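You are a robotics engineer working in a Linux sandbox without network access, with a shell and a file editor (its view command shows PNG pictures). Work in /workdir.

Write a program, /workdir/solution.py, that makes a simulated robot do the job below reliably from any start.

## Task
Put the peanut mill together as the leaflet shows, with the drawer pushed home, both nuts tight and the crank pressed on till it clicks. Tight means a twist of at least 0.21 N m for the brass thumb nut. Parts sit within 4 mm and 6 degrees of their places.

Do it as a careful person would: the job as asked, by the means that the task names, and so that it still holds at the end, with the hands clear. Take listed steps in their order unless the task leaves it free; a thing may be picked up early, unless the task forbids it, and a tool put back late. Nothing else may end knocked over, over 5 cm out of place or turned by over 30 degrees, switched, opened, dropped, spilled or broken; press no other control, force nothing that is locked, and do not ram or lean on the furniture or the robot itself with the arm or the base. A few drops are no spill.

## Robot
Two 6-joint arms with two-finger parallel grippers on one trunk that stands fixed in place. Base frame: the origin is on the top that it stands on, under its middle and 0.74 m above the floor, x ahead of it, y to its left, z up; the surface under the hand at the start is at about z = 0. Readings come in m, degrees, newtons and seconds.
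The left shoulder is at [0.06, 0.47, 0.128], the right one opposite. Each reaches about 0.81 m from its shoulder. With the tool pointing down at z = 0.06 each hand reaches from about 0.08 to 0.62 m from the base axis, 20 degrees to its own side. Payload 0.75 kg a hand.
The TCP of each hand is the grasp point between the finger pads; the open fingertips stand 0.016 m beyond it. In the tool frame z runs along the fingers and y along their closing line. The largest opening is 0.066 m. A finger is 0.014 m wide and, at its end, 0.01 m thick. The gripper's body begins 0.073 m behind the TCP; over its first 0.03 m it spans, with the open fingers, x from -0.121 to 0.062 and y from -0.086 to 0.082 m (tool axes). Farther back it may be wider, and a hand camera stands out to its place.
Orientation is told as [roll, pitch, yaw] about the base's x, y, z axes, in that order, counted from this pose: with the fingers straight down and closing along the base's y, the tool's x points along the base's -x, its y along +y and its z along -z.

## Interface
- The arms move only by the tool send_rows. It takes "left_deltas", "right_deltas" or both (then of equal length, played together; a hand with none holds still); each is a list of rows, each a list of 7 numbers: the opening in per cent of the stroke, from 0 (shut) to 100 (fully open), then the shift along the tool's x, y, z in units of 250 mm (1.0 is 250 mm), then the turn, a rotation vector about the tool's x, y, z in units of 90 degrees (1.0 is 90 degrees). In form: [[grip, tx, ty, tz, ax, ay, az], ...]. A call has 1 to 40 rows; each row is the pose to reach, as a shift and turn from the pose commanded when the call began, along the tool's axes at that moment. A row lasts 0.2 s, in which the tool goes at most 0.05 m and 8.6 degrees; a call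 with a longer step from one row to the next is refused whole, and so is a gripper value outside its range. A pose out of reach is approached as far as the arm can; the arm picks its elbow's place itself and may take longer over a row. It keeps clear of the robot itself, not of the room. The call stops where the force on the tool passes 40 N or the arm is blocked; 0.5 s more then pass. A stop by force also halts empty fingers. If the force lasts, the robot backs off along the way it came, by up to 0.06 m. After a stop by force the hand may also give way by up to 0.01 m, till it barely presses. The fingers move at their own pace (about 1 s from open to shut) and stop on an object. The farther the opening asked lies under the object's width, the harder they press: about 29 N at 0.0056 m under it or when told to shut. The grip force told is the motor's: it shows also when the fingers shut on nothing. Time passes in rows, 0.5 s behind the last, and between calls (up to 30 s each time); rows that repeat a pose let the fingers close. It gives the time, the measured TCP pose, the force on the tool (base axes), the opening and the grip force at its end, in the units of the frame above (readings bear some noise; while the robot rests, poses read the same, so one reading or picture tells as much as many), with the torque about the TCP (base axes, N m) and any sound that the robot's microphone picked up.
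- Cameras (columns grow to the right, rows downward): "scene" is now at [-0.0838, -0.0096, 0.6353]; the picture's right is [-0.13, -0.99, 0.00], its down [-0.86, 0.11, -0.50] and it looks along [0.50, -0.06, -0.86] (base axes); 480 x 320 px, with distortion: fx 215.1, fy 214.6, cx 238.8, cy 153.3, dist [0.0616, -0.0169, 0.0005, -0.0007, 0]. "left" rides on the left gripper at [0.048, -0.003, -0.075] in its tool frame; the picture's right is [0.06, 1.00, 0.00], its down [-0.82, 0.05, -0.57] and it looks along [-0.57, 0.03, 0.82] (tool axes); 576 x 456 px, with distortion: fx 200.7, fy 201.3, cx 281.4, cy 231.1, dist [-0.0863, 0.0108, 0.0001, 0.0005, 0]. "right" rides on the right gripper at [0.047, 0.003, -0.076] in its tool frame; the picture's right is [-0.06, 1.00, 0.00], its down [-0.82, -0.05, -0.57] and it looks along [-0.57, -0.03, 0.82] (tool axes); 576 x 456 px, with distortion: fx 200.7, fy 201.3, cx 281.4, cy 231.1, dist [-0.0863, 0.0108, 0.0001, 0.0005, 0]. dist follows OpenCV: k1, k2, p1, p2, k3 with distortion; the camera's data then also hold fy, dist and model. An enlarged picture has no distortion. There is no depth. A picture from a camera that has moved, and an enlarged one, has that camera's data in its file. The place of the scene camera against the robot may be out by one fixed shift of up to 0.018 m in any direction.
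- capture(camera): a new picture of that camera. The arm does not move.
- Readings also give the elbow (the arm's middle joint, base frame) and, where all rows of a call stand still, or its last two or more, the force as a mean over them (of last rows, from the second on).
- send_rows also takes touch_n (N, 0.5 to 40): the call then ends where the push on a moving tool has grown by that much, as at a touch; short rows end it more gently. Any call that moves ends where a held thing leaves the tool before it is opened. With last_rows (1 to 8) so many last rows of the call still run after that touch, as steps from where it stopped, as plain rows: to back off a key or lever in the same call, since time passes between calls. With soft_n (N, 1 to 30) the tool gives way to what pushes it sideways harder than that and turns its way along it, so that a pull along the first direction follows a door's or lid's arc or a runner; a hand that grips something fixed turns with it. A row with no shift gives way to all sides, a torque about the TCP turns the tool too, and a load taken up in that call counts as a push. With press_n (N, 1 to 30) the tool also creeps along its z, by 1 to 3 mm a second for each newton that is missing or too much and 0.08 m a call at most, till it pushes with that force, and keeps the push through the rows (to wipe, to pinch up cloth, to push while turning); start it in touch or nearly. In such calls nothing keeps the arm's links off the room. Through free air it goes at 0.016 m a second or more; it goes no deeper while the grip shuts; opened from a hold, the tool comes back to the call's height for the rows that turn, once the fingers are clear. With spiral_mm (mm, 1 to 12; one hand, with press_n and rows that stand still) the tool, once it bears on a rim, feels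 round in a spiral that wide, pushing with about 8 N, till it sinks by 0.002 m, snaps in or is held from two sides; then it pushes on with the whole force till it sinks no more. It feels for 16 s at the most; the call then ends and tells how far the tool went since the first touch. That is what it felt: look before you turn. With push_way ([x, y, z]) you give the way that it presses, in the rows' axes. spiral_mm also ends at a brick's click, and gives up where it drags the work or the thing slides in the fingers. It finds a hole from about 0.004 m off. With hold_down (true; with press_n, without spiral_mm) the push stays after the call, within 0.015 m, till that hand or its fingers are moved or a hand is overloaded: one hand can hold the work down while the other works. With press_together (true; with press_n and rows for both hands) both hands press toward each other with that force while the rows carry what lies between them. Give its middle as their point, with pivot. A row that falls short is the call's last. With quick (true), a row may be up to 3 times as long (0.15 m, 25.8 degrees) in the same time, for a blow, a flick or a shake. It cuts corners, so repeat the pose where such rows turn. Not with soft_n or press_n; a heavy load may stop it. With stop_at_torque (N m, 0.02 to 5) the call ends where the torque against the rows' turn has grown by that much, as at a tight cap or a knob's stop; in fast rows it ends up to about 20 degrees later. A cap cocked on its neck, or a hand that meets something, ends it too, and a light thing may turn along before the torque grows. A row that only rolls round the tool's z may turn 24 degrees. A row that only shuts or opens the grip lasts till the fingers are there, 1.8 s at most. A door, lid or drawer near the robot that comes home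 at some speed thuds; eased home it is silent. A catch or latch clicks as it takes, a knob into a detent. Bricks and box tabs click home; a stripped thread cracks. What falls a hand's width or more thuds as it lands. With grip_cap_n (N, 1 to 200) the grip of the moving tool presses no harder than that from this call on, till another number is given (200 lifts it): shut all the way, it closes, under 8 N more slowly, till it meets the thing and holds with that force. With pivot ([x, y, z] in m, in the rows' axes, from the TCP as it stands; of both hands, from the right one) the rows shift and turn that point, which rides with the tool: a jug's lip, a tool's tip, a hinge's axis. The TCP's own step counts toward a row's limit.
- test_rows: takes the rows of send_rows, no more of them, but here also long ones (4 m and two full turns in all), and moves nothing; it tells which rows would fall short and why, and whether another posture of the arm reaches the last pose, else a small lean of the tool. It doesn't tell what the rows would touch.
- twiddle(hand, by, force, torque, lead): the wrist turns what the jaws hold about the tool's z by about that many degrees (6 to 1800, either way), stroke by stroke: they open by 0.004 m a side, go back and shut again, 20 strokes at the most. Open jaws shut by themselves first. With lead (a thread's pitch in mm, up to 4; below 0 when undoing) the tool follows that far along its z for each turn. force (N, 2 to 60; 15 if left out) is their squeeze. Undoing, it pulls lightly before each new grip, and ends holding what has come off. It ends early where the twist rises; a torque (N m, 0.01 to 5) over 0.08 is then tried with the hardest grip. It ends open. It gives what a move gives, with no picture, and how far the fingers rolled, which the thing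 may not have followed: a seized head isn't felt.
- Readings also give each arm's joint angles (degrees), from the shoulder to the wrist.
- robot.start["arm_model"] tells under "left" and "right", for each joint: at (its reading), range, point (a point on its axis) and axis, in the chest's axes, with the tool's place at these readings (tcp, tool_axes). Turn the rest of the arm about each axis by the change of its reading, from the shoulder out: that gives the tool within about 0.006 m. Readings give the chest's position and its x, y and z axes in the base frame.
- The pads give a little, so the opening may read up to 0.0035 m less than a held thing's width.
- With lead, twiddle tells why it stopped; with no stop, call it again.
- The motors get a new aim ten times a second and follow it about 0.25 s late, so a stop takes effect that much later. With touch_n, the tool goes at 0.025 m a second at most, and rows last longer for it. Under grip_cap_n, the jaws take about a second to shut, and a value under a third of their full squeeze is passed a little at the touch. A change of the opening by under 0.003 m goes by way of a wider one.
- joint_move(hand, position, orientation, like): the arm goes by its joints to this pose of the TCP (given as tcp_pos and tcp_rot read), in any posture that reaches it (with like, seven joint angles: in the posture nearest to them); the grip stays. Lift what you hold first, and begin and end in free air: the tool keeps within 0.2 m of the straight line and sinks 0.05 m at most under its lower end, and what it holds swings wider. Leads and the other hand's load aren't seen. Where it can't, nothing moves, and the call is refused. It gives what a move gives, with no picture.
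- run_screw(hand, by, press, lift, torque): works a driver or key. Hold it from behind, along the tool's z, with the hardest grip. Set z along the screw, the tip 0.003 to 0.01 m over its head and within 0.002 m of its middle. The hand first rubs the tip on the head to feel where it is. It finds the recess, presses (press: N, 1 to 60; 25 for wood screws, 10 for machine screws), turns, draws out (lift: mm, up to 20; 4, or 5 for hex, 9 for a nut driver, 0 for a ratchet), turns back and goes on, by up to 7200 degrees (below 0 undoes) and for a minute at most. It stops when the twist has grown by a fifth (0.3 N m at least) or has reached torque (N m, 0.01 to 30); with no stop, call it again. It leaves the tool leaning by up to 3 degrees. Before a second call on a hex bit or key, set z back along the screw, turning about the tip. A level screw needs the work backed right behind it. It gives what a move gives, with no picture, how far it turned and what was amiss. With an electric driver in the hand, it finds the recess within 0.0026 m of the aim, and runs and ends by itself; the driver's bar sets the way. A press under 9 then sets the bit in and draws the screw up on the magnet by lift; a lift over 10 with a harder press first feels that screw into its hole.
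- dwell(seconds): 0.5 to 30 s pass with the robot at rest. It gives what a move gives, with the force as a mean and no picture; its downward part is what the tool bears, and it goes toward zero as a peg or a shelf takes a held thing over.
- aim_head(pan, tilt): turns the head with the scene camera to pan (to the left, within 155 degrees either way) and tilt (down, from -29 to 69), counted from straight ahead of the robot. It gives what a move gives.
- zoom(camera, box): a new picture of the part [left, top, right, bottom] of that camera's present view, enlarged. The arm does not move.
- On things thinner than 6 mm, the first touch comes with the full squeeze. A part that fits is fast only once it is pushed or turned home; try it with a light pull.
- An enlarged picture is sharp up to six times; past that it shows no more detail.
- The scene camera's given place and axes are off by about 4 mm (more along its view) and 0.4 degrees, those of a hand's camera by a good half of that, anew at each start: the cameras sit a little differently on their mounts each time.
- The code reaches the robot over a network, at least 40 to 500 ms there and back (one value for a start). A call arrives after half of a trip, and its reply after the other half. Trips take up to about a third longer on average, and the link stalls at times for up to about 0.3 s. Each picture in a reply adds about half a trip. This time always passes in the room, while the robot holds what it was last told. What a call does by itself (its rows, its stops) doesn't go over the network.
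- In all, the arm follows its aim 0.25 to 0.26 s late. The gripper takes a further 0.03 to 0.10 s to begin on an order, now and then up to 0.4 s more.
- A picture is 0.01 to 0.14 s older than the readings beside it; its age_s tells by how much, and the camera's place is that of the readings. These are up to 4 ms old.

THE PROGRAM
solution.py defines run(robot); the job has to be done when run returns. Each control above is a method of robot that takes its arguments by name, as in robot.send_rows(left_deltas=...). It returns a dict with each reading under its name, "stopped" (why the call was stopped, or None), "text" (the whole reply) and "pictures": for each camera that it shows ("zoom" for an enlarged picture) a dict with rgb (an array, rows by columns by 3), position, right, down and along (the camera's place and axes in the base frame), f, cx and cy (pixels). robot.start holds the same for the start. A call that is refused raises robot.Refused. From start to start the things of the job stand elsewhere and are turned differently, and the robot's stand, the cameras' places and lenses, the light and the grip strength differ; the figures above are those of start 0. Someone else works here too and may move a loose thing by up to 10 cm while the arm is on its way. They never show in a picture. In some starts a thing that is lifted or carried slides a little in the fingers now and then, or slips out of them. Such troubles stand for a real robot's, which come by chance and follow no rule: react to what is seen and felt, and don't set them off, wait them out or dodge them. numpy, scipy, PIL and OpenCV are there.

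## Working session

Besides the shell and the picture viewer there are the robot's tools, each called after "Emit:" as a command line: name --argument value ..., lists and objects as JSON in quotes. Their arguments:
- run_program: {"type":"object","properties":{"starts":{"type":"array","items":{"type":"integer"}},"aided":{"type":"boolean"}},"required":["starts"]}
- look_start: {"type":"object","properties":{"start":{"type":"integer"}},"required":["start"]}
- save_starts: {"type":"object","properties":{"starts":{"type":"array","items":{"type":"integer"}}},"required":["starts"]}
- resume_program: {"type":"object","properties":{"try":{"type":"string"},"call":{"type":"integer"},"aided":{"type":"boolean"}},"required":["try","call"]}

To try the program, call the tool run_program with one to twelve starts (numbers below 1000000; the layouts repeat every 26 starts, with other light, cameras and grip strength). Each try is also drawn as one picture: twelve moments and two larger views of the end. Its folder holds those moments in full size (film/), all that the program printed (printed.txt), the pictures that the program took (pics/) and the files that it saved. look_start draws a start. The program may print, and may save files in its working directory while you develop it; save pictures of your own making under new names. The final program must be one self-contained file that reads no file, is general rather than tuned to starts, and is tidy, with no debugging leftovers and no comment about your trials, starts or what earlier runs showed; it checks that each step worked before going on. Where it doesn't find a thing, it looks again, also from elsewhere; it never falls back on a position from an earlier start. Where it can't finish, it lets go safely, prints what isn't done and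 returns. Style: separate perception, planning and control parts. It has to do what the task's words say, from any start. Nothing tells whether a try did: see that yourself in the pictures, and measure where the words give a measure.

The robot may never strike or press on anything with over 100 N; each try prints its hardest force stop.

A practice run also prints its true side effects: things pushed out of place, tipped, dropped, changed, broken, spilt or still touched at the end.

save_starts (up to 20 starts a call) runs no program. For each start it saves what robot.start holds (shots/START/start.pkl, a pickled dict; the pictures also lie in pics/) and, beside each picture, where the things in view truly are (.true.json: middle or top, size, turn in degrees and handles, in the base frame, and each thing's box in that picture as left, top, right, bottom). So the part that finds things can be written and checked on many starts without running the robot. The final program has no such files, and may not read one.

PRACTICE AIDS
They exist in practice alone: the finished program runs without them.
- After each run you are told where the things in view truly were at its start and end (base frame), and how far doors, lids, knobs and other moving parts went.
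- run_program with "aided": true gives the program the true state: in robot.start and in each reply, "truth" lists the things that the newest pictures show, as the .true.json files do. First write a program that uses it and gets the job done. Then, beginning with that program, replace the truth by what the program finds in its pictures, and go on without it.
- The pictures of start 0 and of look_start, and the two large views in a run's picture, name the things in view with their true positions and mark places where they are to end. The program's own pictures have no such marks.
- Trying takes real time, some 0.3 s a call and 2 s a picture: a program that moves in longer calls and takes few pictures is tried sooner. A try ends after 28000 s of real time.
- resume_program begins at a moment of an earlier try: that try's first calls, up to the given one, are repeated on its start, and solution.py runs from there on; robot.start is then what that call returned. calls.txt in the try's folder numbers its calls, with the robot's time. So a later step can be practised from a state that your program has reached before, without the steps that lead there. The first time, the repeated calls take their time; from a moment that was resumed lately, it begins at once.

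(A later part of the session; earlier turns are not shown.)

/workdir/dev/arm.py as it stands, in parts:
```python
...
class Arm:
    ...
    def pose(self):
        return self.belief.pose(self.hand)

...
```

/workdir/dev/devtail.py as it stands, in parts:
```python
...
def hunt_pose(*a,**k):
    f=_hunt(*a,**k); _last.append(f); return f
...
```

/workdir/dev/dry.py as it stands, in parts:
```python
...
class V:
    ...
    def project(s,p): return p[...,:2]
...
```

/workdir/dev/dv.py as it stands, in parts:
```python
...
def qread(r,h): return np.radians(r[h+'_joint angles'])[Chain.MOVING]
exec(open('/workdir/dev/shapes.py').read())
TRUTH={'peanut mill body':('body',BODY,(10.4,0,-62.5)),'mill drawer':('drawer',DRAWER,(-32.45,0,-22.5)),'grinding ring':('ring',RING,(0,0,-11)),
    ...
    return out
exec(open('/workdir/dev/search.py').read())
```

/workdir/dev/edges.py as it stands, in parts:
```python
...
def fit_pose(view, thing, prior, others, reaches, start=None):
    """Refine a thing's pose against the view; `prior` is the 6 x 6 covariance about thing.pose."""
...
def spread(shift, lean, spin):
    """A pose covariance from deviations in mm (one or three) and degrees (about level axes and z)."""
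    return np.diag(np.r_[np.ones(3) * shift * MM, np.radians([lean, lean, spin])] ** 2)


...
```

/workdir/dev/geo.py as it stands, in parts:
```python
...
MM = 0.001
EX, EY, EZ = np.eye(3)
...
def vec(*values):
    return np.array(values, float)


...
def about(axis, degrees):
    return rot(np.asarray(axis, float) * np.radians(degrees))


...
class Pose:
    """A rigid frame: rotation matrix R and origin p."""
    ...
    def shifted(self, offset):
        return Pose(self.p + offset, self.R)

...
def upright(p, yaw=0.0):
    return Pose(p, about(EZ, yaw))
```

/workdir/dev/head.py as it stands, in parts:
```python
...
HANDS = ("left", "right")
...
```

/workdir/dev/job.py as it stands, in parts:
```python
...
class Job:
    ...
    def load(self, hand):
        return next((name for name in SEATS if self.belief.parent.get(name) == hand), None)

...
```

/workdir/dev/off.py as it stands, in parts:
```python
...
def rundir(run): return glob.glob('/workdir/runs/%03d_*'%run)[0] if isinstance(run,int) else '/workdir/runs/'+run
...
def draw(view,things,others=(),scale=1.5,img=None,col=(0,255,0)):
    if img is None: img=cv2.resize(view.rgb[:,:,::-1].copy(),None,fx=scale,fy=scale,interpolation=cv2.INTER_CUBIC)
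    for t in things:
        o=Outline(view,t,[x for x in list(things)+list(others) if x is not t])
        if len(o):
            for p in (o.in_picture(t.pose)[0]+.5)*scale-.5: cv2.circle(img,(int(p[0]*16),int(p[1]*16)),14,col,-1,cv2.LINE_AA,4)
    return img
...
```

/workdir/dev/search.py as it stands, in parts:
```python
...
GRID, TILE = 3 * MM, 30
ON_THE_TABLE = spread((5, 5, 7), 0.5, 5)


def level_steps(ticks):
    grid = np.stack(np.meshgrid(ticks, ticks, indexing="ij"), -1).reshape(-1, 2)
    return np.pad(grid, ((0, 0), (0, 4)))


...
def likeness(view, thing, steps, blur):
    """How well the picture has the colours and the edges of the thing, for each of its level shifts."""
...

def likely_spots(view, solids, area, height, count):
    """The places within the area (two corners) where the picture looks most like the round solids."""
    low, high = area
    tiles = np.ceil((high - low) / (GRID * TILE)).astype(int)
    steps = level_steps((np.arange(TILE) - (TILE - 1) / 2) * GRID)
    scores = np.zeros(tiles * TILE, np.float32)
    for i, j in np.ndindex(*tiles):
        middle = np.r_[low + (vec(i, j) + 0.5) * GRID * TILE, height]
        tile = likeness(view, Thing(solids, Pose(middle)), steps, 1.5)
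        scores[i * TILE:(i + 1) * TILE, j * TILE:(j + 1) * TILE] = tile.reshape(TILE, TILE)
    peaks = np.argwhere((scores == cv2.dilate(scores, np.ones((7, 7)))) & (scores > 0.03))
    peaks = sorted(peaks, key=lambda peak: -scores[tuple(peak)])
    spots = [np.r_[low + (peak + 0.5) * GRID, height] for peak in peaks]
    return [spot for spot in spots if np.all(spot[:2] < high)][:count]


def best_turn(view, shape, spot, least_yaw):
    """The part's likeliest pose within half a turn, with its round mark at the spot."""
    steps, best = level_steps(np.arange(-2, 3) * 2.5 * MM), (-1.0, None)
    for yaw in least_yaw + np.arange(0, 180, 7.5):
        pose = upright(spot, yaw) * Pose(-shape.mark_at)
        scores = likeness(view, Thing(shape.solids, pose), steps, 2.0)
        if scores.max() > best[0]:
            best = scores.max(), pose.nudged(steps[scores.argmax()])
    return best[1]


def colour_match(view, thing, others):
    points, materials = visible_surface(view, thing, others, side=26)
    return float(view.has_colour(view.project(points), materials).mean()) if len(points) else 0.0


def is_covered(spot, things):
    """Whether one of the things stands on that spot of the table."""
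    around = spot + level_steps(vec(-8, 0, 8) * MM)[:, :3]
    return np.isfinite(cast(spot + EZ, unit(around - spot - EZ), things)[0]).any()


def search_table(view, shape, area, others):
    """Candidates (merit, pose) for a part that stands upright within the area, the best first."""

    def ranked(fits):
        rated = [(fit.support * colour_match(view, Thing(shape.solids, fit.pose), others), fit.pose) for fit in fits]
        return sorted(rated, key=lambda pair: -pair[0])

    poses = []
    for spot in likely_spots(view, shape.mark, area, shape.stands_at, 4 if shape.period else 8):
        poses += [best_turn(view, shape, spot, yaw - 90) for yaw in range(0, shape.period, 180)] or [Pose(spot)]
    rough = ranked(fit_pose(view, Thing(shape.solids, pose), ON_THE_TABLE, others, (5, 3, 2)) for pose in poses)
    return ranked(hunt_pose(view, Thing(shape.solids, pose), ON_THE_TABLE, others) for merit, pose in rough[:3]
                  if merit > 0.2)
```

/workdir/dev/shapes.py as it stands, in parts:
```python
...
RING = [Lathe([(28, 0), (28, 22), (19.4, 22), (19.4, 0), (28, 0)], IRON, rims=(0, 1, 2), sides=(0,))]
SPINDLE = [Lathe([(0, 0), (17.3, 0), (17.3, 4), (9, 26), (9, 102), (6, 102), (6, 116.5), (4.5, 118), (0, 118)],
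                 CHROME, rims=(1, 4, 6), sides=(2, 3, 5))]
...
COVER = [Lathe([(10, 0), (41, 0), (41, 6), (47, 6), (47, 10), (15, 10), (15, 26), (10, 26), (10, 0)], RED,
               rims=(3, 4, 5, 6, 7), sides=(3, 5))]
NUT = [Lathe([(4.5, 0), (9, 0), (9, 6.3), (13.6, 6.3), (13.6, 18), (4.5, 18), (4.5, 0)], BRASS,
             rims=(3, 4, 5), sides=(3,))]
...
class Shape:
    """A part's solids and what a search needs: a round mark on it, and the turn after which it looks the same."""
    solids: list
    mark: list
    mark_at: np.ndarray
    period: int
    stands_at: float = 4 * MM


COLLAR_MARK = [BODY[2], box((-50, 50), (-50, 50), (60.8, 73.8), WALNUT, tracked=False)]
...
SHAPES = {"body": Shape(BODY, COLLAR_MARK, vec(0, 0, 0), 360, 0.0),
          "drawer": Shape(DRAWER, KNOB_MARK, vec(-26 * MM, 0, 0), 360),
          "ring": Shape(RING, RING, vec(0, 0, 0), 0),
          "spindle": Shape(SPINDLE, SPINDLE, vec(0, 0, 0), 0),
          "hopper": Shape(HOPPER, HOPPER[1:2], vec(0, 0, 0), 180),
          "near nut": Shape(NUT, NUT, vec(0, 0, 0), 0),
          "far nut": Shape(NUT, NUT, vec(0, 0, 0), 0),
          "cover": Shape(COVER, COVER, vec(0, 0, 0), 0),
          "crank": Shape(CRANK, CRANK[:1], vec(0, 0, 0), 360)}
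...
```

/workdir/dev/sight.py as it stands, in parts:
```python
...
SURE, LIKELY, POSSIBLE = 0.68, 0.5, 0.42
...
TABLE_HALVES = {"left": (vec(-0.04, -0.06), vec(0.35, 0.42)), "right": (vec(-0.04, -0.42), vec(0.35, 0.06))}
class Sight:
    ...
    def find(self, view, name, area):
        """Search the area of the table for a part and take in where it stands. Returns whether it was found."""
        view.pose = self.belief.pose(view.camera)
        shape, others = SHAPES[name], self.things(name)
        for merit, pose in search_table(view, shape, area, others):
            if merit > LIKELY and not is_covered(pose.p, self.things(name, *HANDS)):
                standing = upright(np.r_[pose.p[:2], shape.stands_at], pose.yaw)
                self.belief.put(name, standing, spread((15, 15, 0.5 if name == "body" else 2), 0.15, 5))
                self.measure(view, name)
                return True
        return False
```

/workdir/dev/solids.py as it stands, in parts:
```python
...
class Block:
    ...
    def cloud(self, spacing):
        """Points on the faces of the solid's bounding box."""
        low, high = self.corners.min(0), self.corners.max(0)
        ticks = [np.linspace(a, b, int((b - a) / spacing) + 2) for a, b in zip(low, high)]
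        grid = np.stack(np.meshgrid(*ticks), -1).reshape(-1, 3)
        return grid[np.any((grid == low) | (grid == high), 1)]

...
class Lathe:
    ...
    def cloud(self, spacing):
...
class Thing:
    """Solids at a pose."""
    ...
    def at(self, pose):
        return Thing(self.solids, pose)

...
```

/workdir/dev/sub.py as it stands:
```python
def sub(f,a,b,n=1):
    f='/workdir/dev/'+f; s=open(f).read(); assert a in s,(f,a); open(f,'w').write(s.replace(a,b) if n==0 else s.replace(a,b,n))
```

View /tmp/m.png

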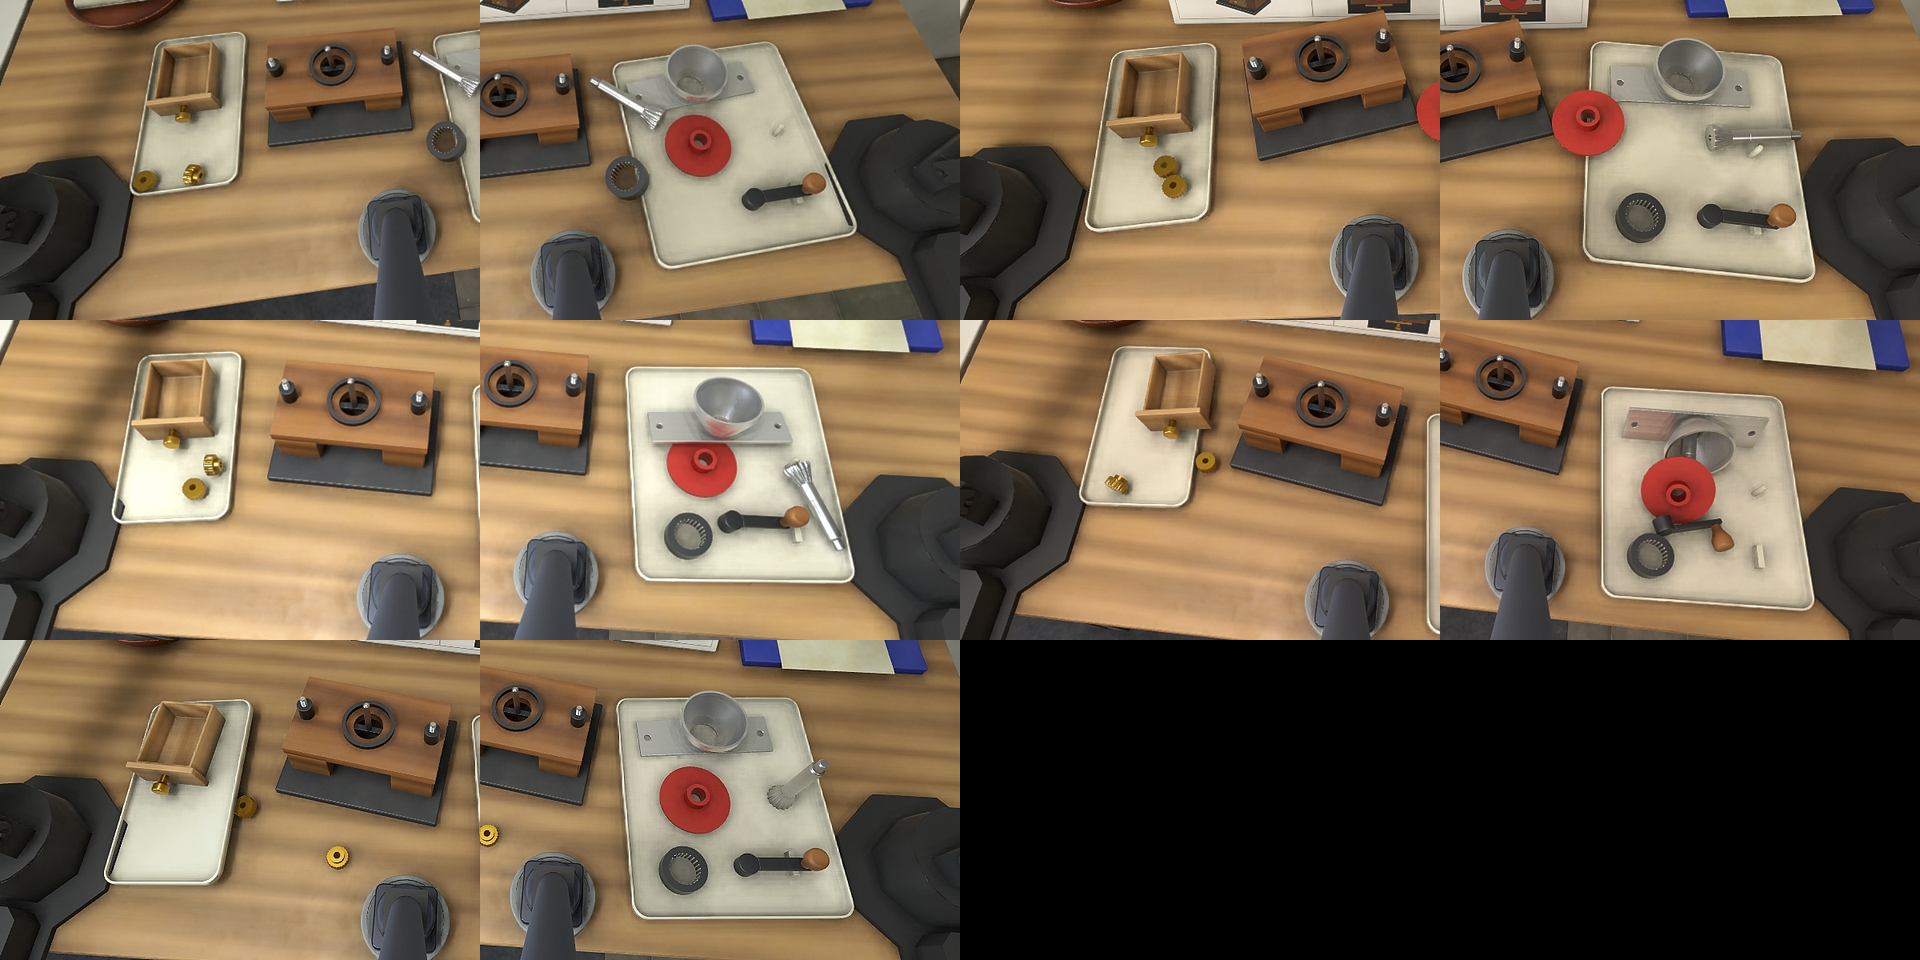

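```bash
cd /workdir/dev && cp -r /workdir/dev /workdir/dev_bak4 && cat > /tmp/e1.py <<'E'
import sys; sys.path.insert(0,'/workdir/dev')
from sub import sub
s=open('search.py').read()
a=s.index('def likely_spots'); b=s.index('def best_turn')
s=s[:a]+'''def likely_places(view, thing, area, count):
    """The best scores and poses for the thing as it is shifted from the origin all over the area (two corners)."""
    low, high = area
    tiles = np.ceil((high - low) / (GRID * TILE)).astype(int)
    steps = level_steps((np.arange(TILE) - (TILE - 1) / 2) * GRID)
    scores = np.zeros(tiles * TILE, np.float32)
    for i, j in np.ndindex(*tiles):
        middle = np.r_[low + (vec(i, j) + 0.5) * GRID * TILE, 0]
        tile = likeness(view, thing.at(thing.pose.shifted(middle)), steps, 1.5)
        scores[i * TILE:(i + 1) * TILE, j * TILE:(j + 1) * TILE] = tile.reshape(TILE, TILE)
    peaks = np.argwhere((scores == cv2.dilate(scores, np.ones((7, 7)))) & (scores > 0.03))
    return best_first((scores[tuple(peak)], thing.pose.shifted(np.r_[low + (peak + 0.5) * GRID, 0]))
                      for peak in peaks if np.all(low + peak * GRID < high))[:count]


'''+s[b:]
a=s.index('def search_table')
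s=s[:a]+'''def rated(view, thing, fit, others):
    return fit.support * colour_match(view, thing.at(fit.pose), others), thing.at(fit.pose)


def standing_candidates(view, shape, area, others):
    """Rough merits and places of a part that stands upright within the area, the best first."""
    poses = []
    for _, spot in likely_places(view, Thing(shape.mark, Pose(shape.stands_at * EZ)), area, 4 if shape.period else 8):
        poses += [best_turn(view, shape, spot.p, yaw - 90) for yaw in range(0, shape.period, 180)] or [spot]
    return best_first(rated(view, thing, fit_pose(view, thing, ON_THE_TABLE, others, (5, 3, 2)), others)
                      for thing in (Thing(shape.solids, pose) for pose in poses))


def search_standing(view, shape, area, others):
    """Merits and places of a part that stands upright within the area, the best first."""
    return best_first(rated(view, thing, hunt_pose(view, thing, ON_THE_TABLE, others), others)
                      for merit, thing in standing_candidates(view, shape, area, others)[:3] if merit > 0.2)


def resting(solids, R):
    """The solids in that attitude, with their middle over the origin and their lowest point on the table."""
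    points = Thing(solids, Pose(R=R)).cloud(10 * MM)
    low, high = points.min(0), points.max(0)
    return Thing(solids, Pose(np.r_[-(low + high)[:2] / 2, 3 * MM - low[2]], R))


def search_fallen(view, shape, area, others):
    """Merits and places of a part that leans on something or lies within the area, the best first."""
    places = []
    for tilt, step in shape.falls_to:
        lying = [resting(shape.solids, about(EZ, yaw) @ about(EY, tilt)) for yaw in range(0, 360, step)]
        places += best_first(place for thing in lying for place in likely_places(view, thing, area, 2))[:6]
    things = [Thing(shape.solids, pose) for _, pose in places]
    things += [thing for _, thing in standing_candidates(view, shape, area, others)[:3]]
    return best_first(rated(view, thing, hunt_pose(view, thing, ASKEW, others), others) for thing in things)
'''
s=s.replace('''ON_THE_TABLE = spread((5, 5, 7), 0.5, 5)
''','''ON_THE_TABLE, ASKEW = spread((5, 5, 7), 0.5, 5), spread(7, 12, 8)


def best_first(rated_things):
    return sorted(rated_things, key=lambda pair: -pair[0])
''')
open('search.py','w').write(s)
sub('shapes.py','''    stands_at: float = 4 * MM
''','''    stands_at: float = 4 * MM
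    falls_to: tuple = ()
''')
sub('shapes.py','Shape(RING, RING, vec(0, 0, 0), 0)','Shape(RING, RING, vec(0, 0, 0), 0, falls_to=((22, 45),))')
sub('shapes.py','Shape(SPINDLE, SPINDLE, vec(0, 0, 0), 0)','Shape(SPINDLE, SPINDLE, vec(0, 0, 0), 0, falls_to=((92, 10),))')
sub('shapes.py','Shape(COVER, COVER, vec(0, 0, 0), 0)','Shape(COVER, COVER, vec(0, 0, 0), 0, falls_to=((25, 45),))')
s=open('shapes.py').read().replace('Shape(NUT, NUT, vec(0, 0, 0), 0)','Shape(NUT, NUT, vec(0, 0, 0), 0, falls_to=((90, 24), (180, 360)))'); open('shapes.py','w').write(s)
sub('sight.py','''        for merit, pose in search_table(view, shape, area, others):
            if merit > LIKELY and not is_covered(pose.p, self.things(name, *HANDS)):
                standing = upright(np.r_[pose.p[:2], shape.stands_at], pose.yaw)''','''        for merit, thing in search_standing(view, shape, area, others):
            if merit > LIKELY and not is_covered(thing.pose.p, self.things(name, *HANDS)):
                standing = upright(np.r_[thing.pose.p[:2], shape.stands_at], thing.pose.yaw)''')
E
python3 /tmp/e1.py; cat > /tmp/f1.py <<'E'
import sys; sys.path.insert(0,"/workdir/dev"); from off import *
import re,ast
cases=[]
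for st in (0,1,4,6,12):
    run='033_start%d'%st
    for l in open(rundir(run)+'/log.txt'):
        m=re.match(r'\[(\d+) \d+s\] DROP (.*) h \d+ \w+ (.*)',l)
        if m:
            tr=ast.literal_eval(m[3])
            if any(t[2] for t in tr) or len(cases)%1==0 and sys.argv[1]=='all': cases.append((run,int(m[1]),m[2],tr))
def f(c):
    run,call,name,tr=c; half='left' if 'nut' in name or name=='drawer' else 'right'
    job,view=load(run,call+1+(half=='right')); others=job.sight.things(name); t=time.time()
    A=search_standing(view,SHAPES[name],TABLE_HALVES[half],others); B=search_fallen(view,SHAPES[name],TABLE_HALVES[half],others)
    def s(r): return '%.2f %s %.0f'%(r[0],(r[1].cloud(.01).mean(0)*1000).round(),r[1].pose.lean)
    img=draw(view,[B[0][1]],others,3); u=view.project(B[0][1].cloud(.01).mean(0))*3; img=cv2.getRectSubPix(img,(330,330),tuple(map(float,u)))
    return '%s %d %s truth %s\n   up %s | fallen %s %.0fs'%(run[4:],call,name,[((np.array(t[0])*1000).round().tolist(),t[2]) for t in tr],[s(r) for r in A[:1]],[s(r) for r in B[:3]],time.time()-t),img
if __name__=='__main__':
    from multiprocessing import Pool
    ims=[]
    with Pool(2) as p:
        for s,i in p.imap(f,cases): print(s,flush=True); ims.append(i)
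    tile(ims,6)
E
cd /workdir; OMP_NUM_THREADS=1 OPENBLAS_NUM_THREADS=1 python3 /tmp/f1.py some
```

```text
start0 38 near nut truth [([138.0, 319.0, 13.0], 0), ([148.0, 252.0, 18.0], 90)]
   up ['0.71 [138. 317.  14.] 0'] | fallen ['0.93 [141. 322.  12.] 179', '0.77 [138. 315.  17.] 91', '0.76 [139. 316.  17.] 91'] 19s
start0 53 far nut truth [([175.0, 235.0, 16.0], 46), ([150.0, 256.0, 18.0], 90)]
   up ['0.58 [178. 234.  14.] 0'] | fallen ['0.80 [175. 233.  17.] 91', '0.65 [179. 235.  17.] 89', '0.65 [182. 234.  17.] 89'] 19s
start0 96 ring truth [([113.0, -86.0, 20.0], 21)]
   up ['0.46 [117. -87.  14.] 0'] | fallen ['0.75 [114. -88.  22.] 21', '0.73 [114. -87.  24.] 20', '0.71 [114. -88.  24.] 21'] 19s
start0 154 far nut truth [([112.0, 347.0, 13.0], 0), ([112.0, 278.0, 18.0], 90)]
   up ['0.77 [113. 347.  14.] 0'] | fallen ['0.77 [113. 347.  14.] 1', '0.74 [116. 352.  12.] 178', '0.71 [111. 346.  17.] 90'] 19s
start0 185 spindle truth [([232.0, -103.0, 23.0], 87)]
   up ['0.48 [ 249. -174.   54.] 0'] | fallen ['0.53 [12. 25. 56.] 7', '0.52 [ 239. -170.   56.] 2', '0.50 [ 161. -109.   24.] 89'] 44s
start1 20 spindle truth [([165.0, -324.0, 20.0], 90)]
   up ['0.47 [ 251. -204.   56.] 0'] | fallen ['0.75 [ 164. -318.   16.] 93', '0.72 [ 163. -316.   20.] 94', '0.69 [ 165. -317.   16.] 96'] 44s
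start1 83 cover truth [([192.0, -108.0, 27.0], 7)]
   up ['0.78 [ 196. -109.   16.] 0'] | fallen ['0.94 [ 192. -108.   25.] 8', '0.94 [ 195. -110.   18.] 6', '0.93 [ 192. -108.   24.] 6'] 11s
start4 19 spindle truth [([123.0, -342.0, 58.0], 61)]
   up ['0.50 [  51. -154.   57.] 0'] | fallen ['0.60 [ 145. -353.   22.] 89', '0.57 [ 243. -242.   18.] 91', '0.56 [ 233. -244.   17.] 93'] 45s
start4 66 crank truth [([86.0, -258.0, 26.0], 11)]
   up ['0.81 [  86. -255.   29.] 0'] | fallen ['0.83 [  87. -257.   26.] 6', '0.26 [  68. -188.   29.] 2', '0.06 [-12. -36.  46.] 59'] 11s
start4 109 hopper truth [([223.0, -214.0, 39.0], 18)]
   up ['0.45 [ 223. -214.   23.] 0'] | fallen ['0.75 [ 230. -214.   27.] 17', '0.74 [ 230. -215.   26.] 17', '0.35 [ 215. -232.   28.] 39'] 14s
start4 140 near nut truth [([162.0, 258.0, 18.0], 90), ([130.0, 277.0, 13.0], 0)]
   up ['0.27 [162. 264.  13.] 0'] | fallen ['0.93 [132. 283.  12.] 180', '0.79 [128. 277.  17.] 91', '0.74 [127. 277.  17.] 91'] 18s
start4 154 far nut truth [([162.0, 258.0, 18.0], 90), ([127.0, 277.0, 13.0], 0)]
   up ['0.77 [126. 280.  12.] 0'] | fallen ['0.78 [126. 280.  12.] 0', '0.74 [129. 283.  12.] 179', '0.71 [124. 279.  16.] 92'] 19s
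start4 169 crank truth [([85.0, -257.0, 26.0], 11)]
   up ['0.82 [  87. -254.   27.] 0'] | fallen ['0.78 [  87. -255.   26.] 2', '0.29 [  70. -185.   27.] 7', '0.07 [-16. -27.  47.] 61'] 17s
start6 20 spindle truth [([189.0, -204.0, 73.0], 16)]
   up ['0.54 [ 186. -199.   56.] 0'] | fallen ['0.71 [ 213. -231.   26.] 85', '0.66 [ 181. -201.   53.] 5', '0.60 [ 204. -244.   21.] 90'] 60s
start6 81 cover truth [([121.0, -189.0, 38.0], 37)]
   up ['0.55 [ 123. -194.   14.] 0'] | fallen ['0.89 [ 122. -193.   24.] 21', '0.88 [ 120. -191.   31.] 22', '0.87 [ 120. -191.   30.] 22'] 22s
start6 114 drawer truth [([261.0, 267.0, 33.0], 8)]
   up ['0.74 [260. 270.  22.] 0'] | fallen ['0.88 [262. 272.  17.] 8', '0.35 [208. 188.  29.] 14', '0.29 [ 80. 310.  31.] 31'] 19s
start6 156 crank truth [([70.0, -218.0, 18.0], 81)]
   up ['0.30 [22. -4. 29.] 0'] | fallen ['0.29 [  61. -209.   30.] 2', '0.19 [-14. -31.  47.] 49', '0.11 [ -8. -36.  47.] 54'] 16s
start12 168 far nut truth [([133.0, 217.0, 11.0], 11), ([75.0, 89.0, 9.0], 180)]
   up ['0.76 [67. 90. 12.] 0'] | fallen ['0.80 [67. 90. 12.] 3', '0.79 [69. 91. 12.] 179', '0.70 [126. 216.  16.] 90'] 20s
```

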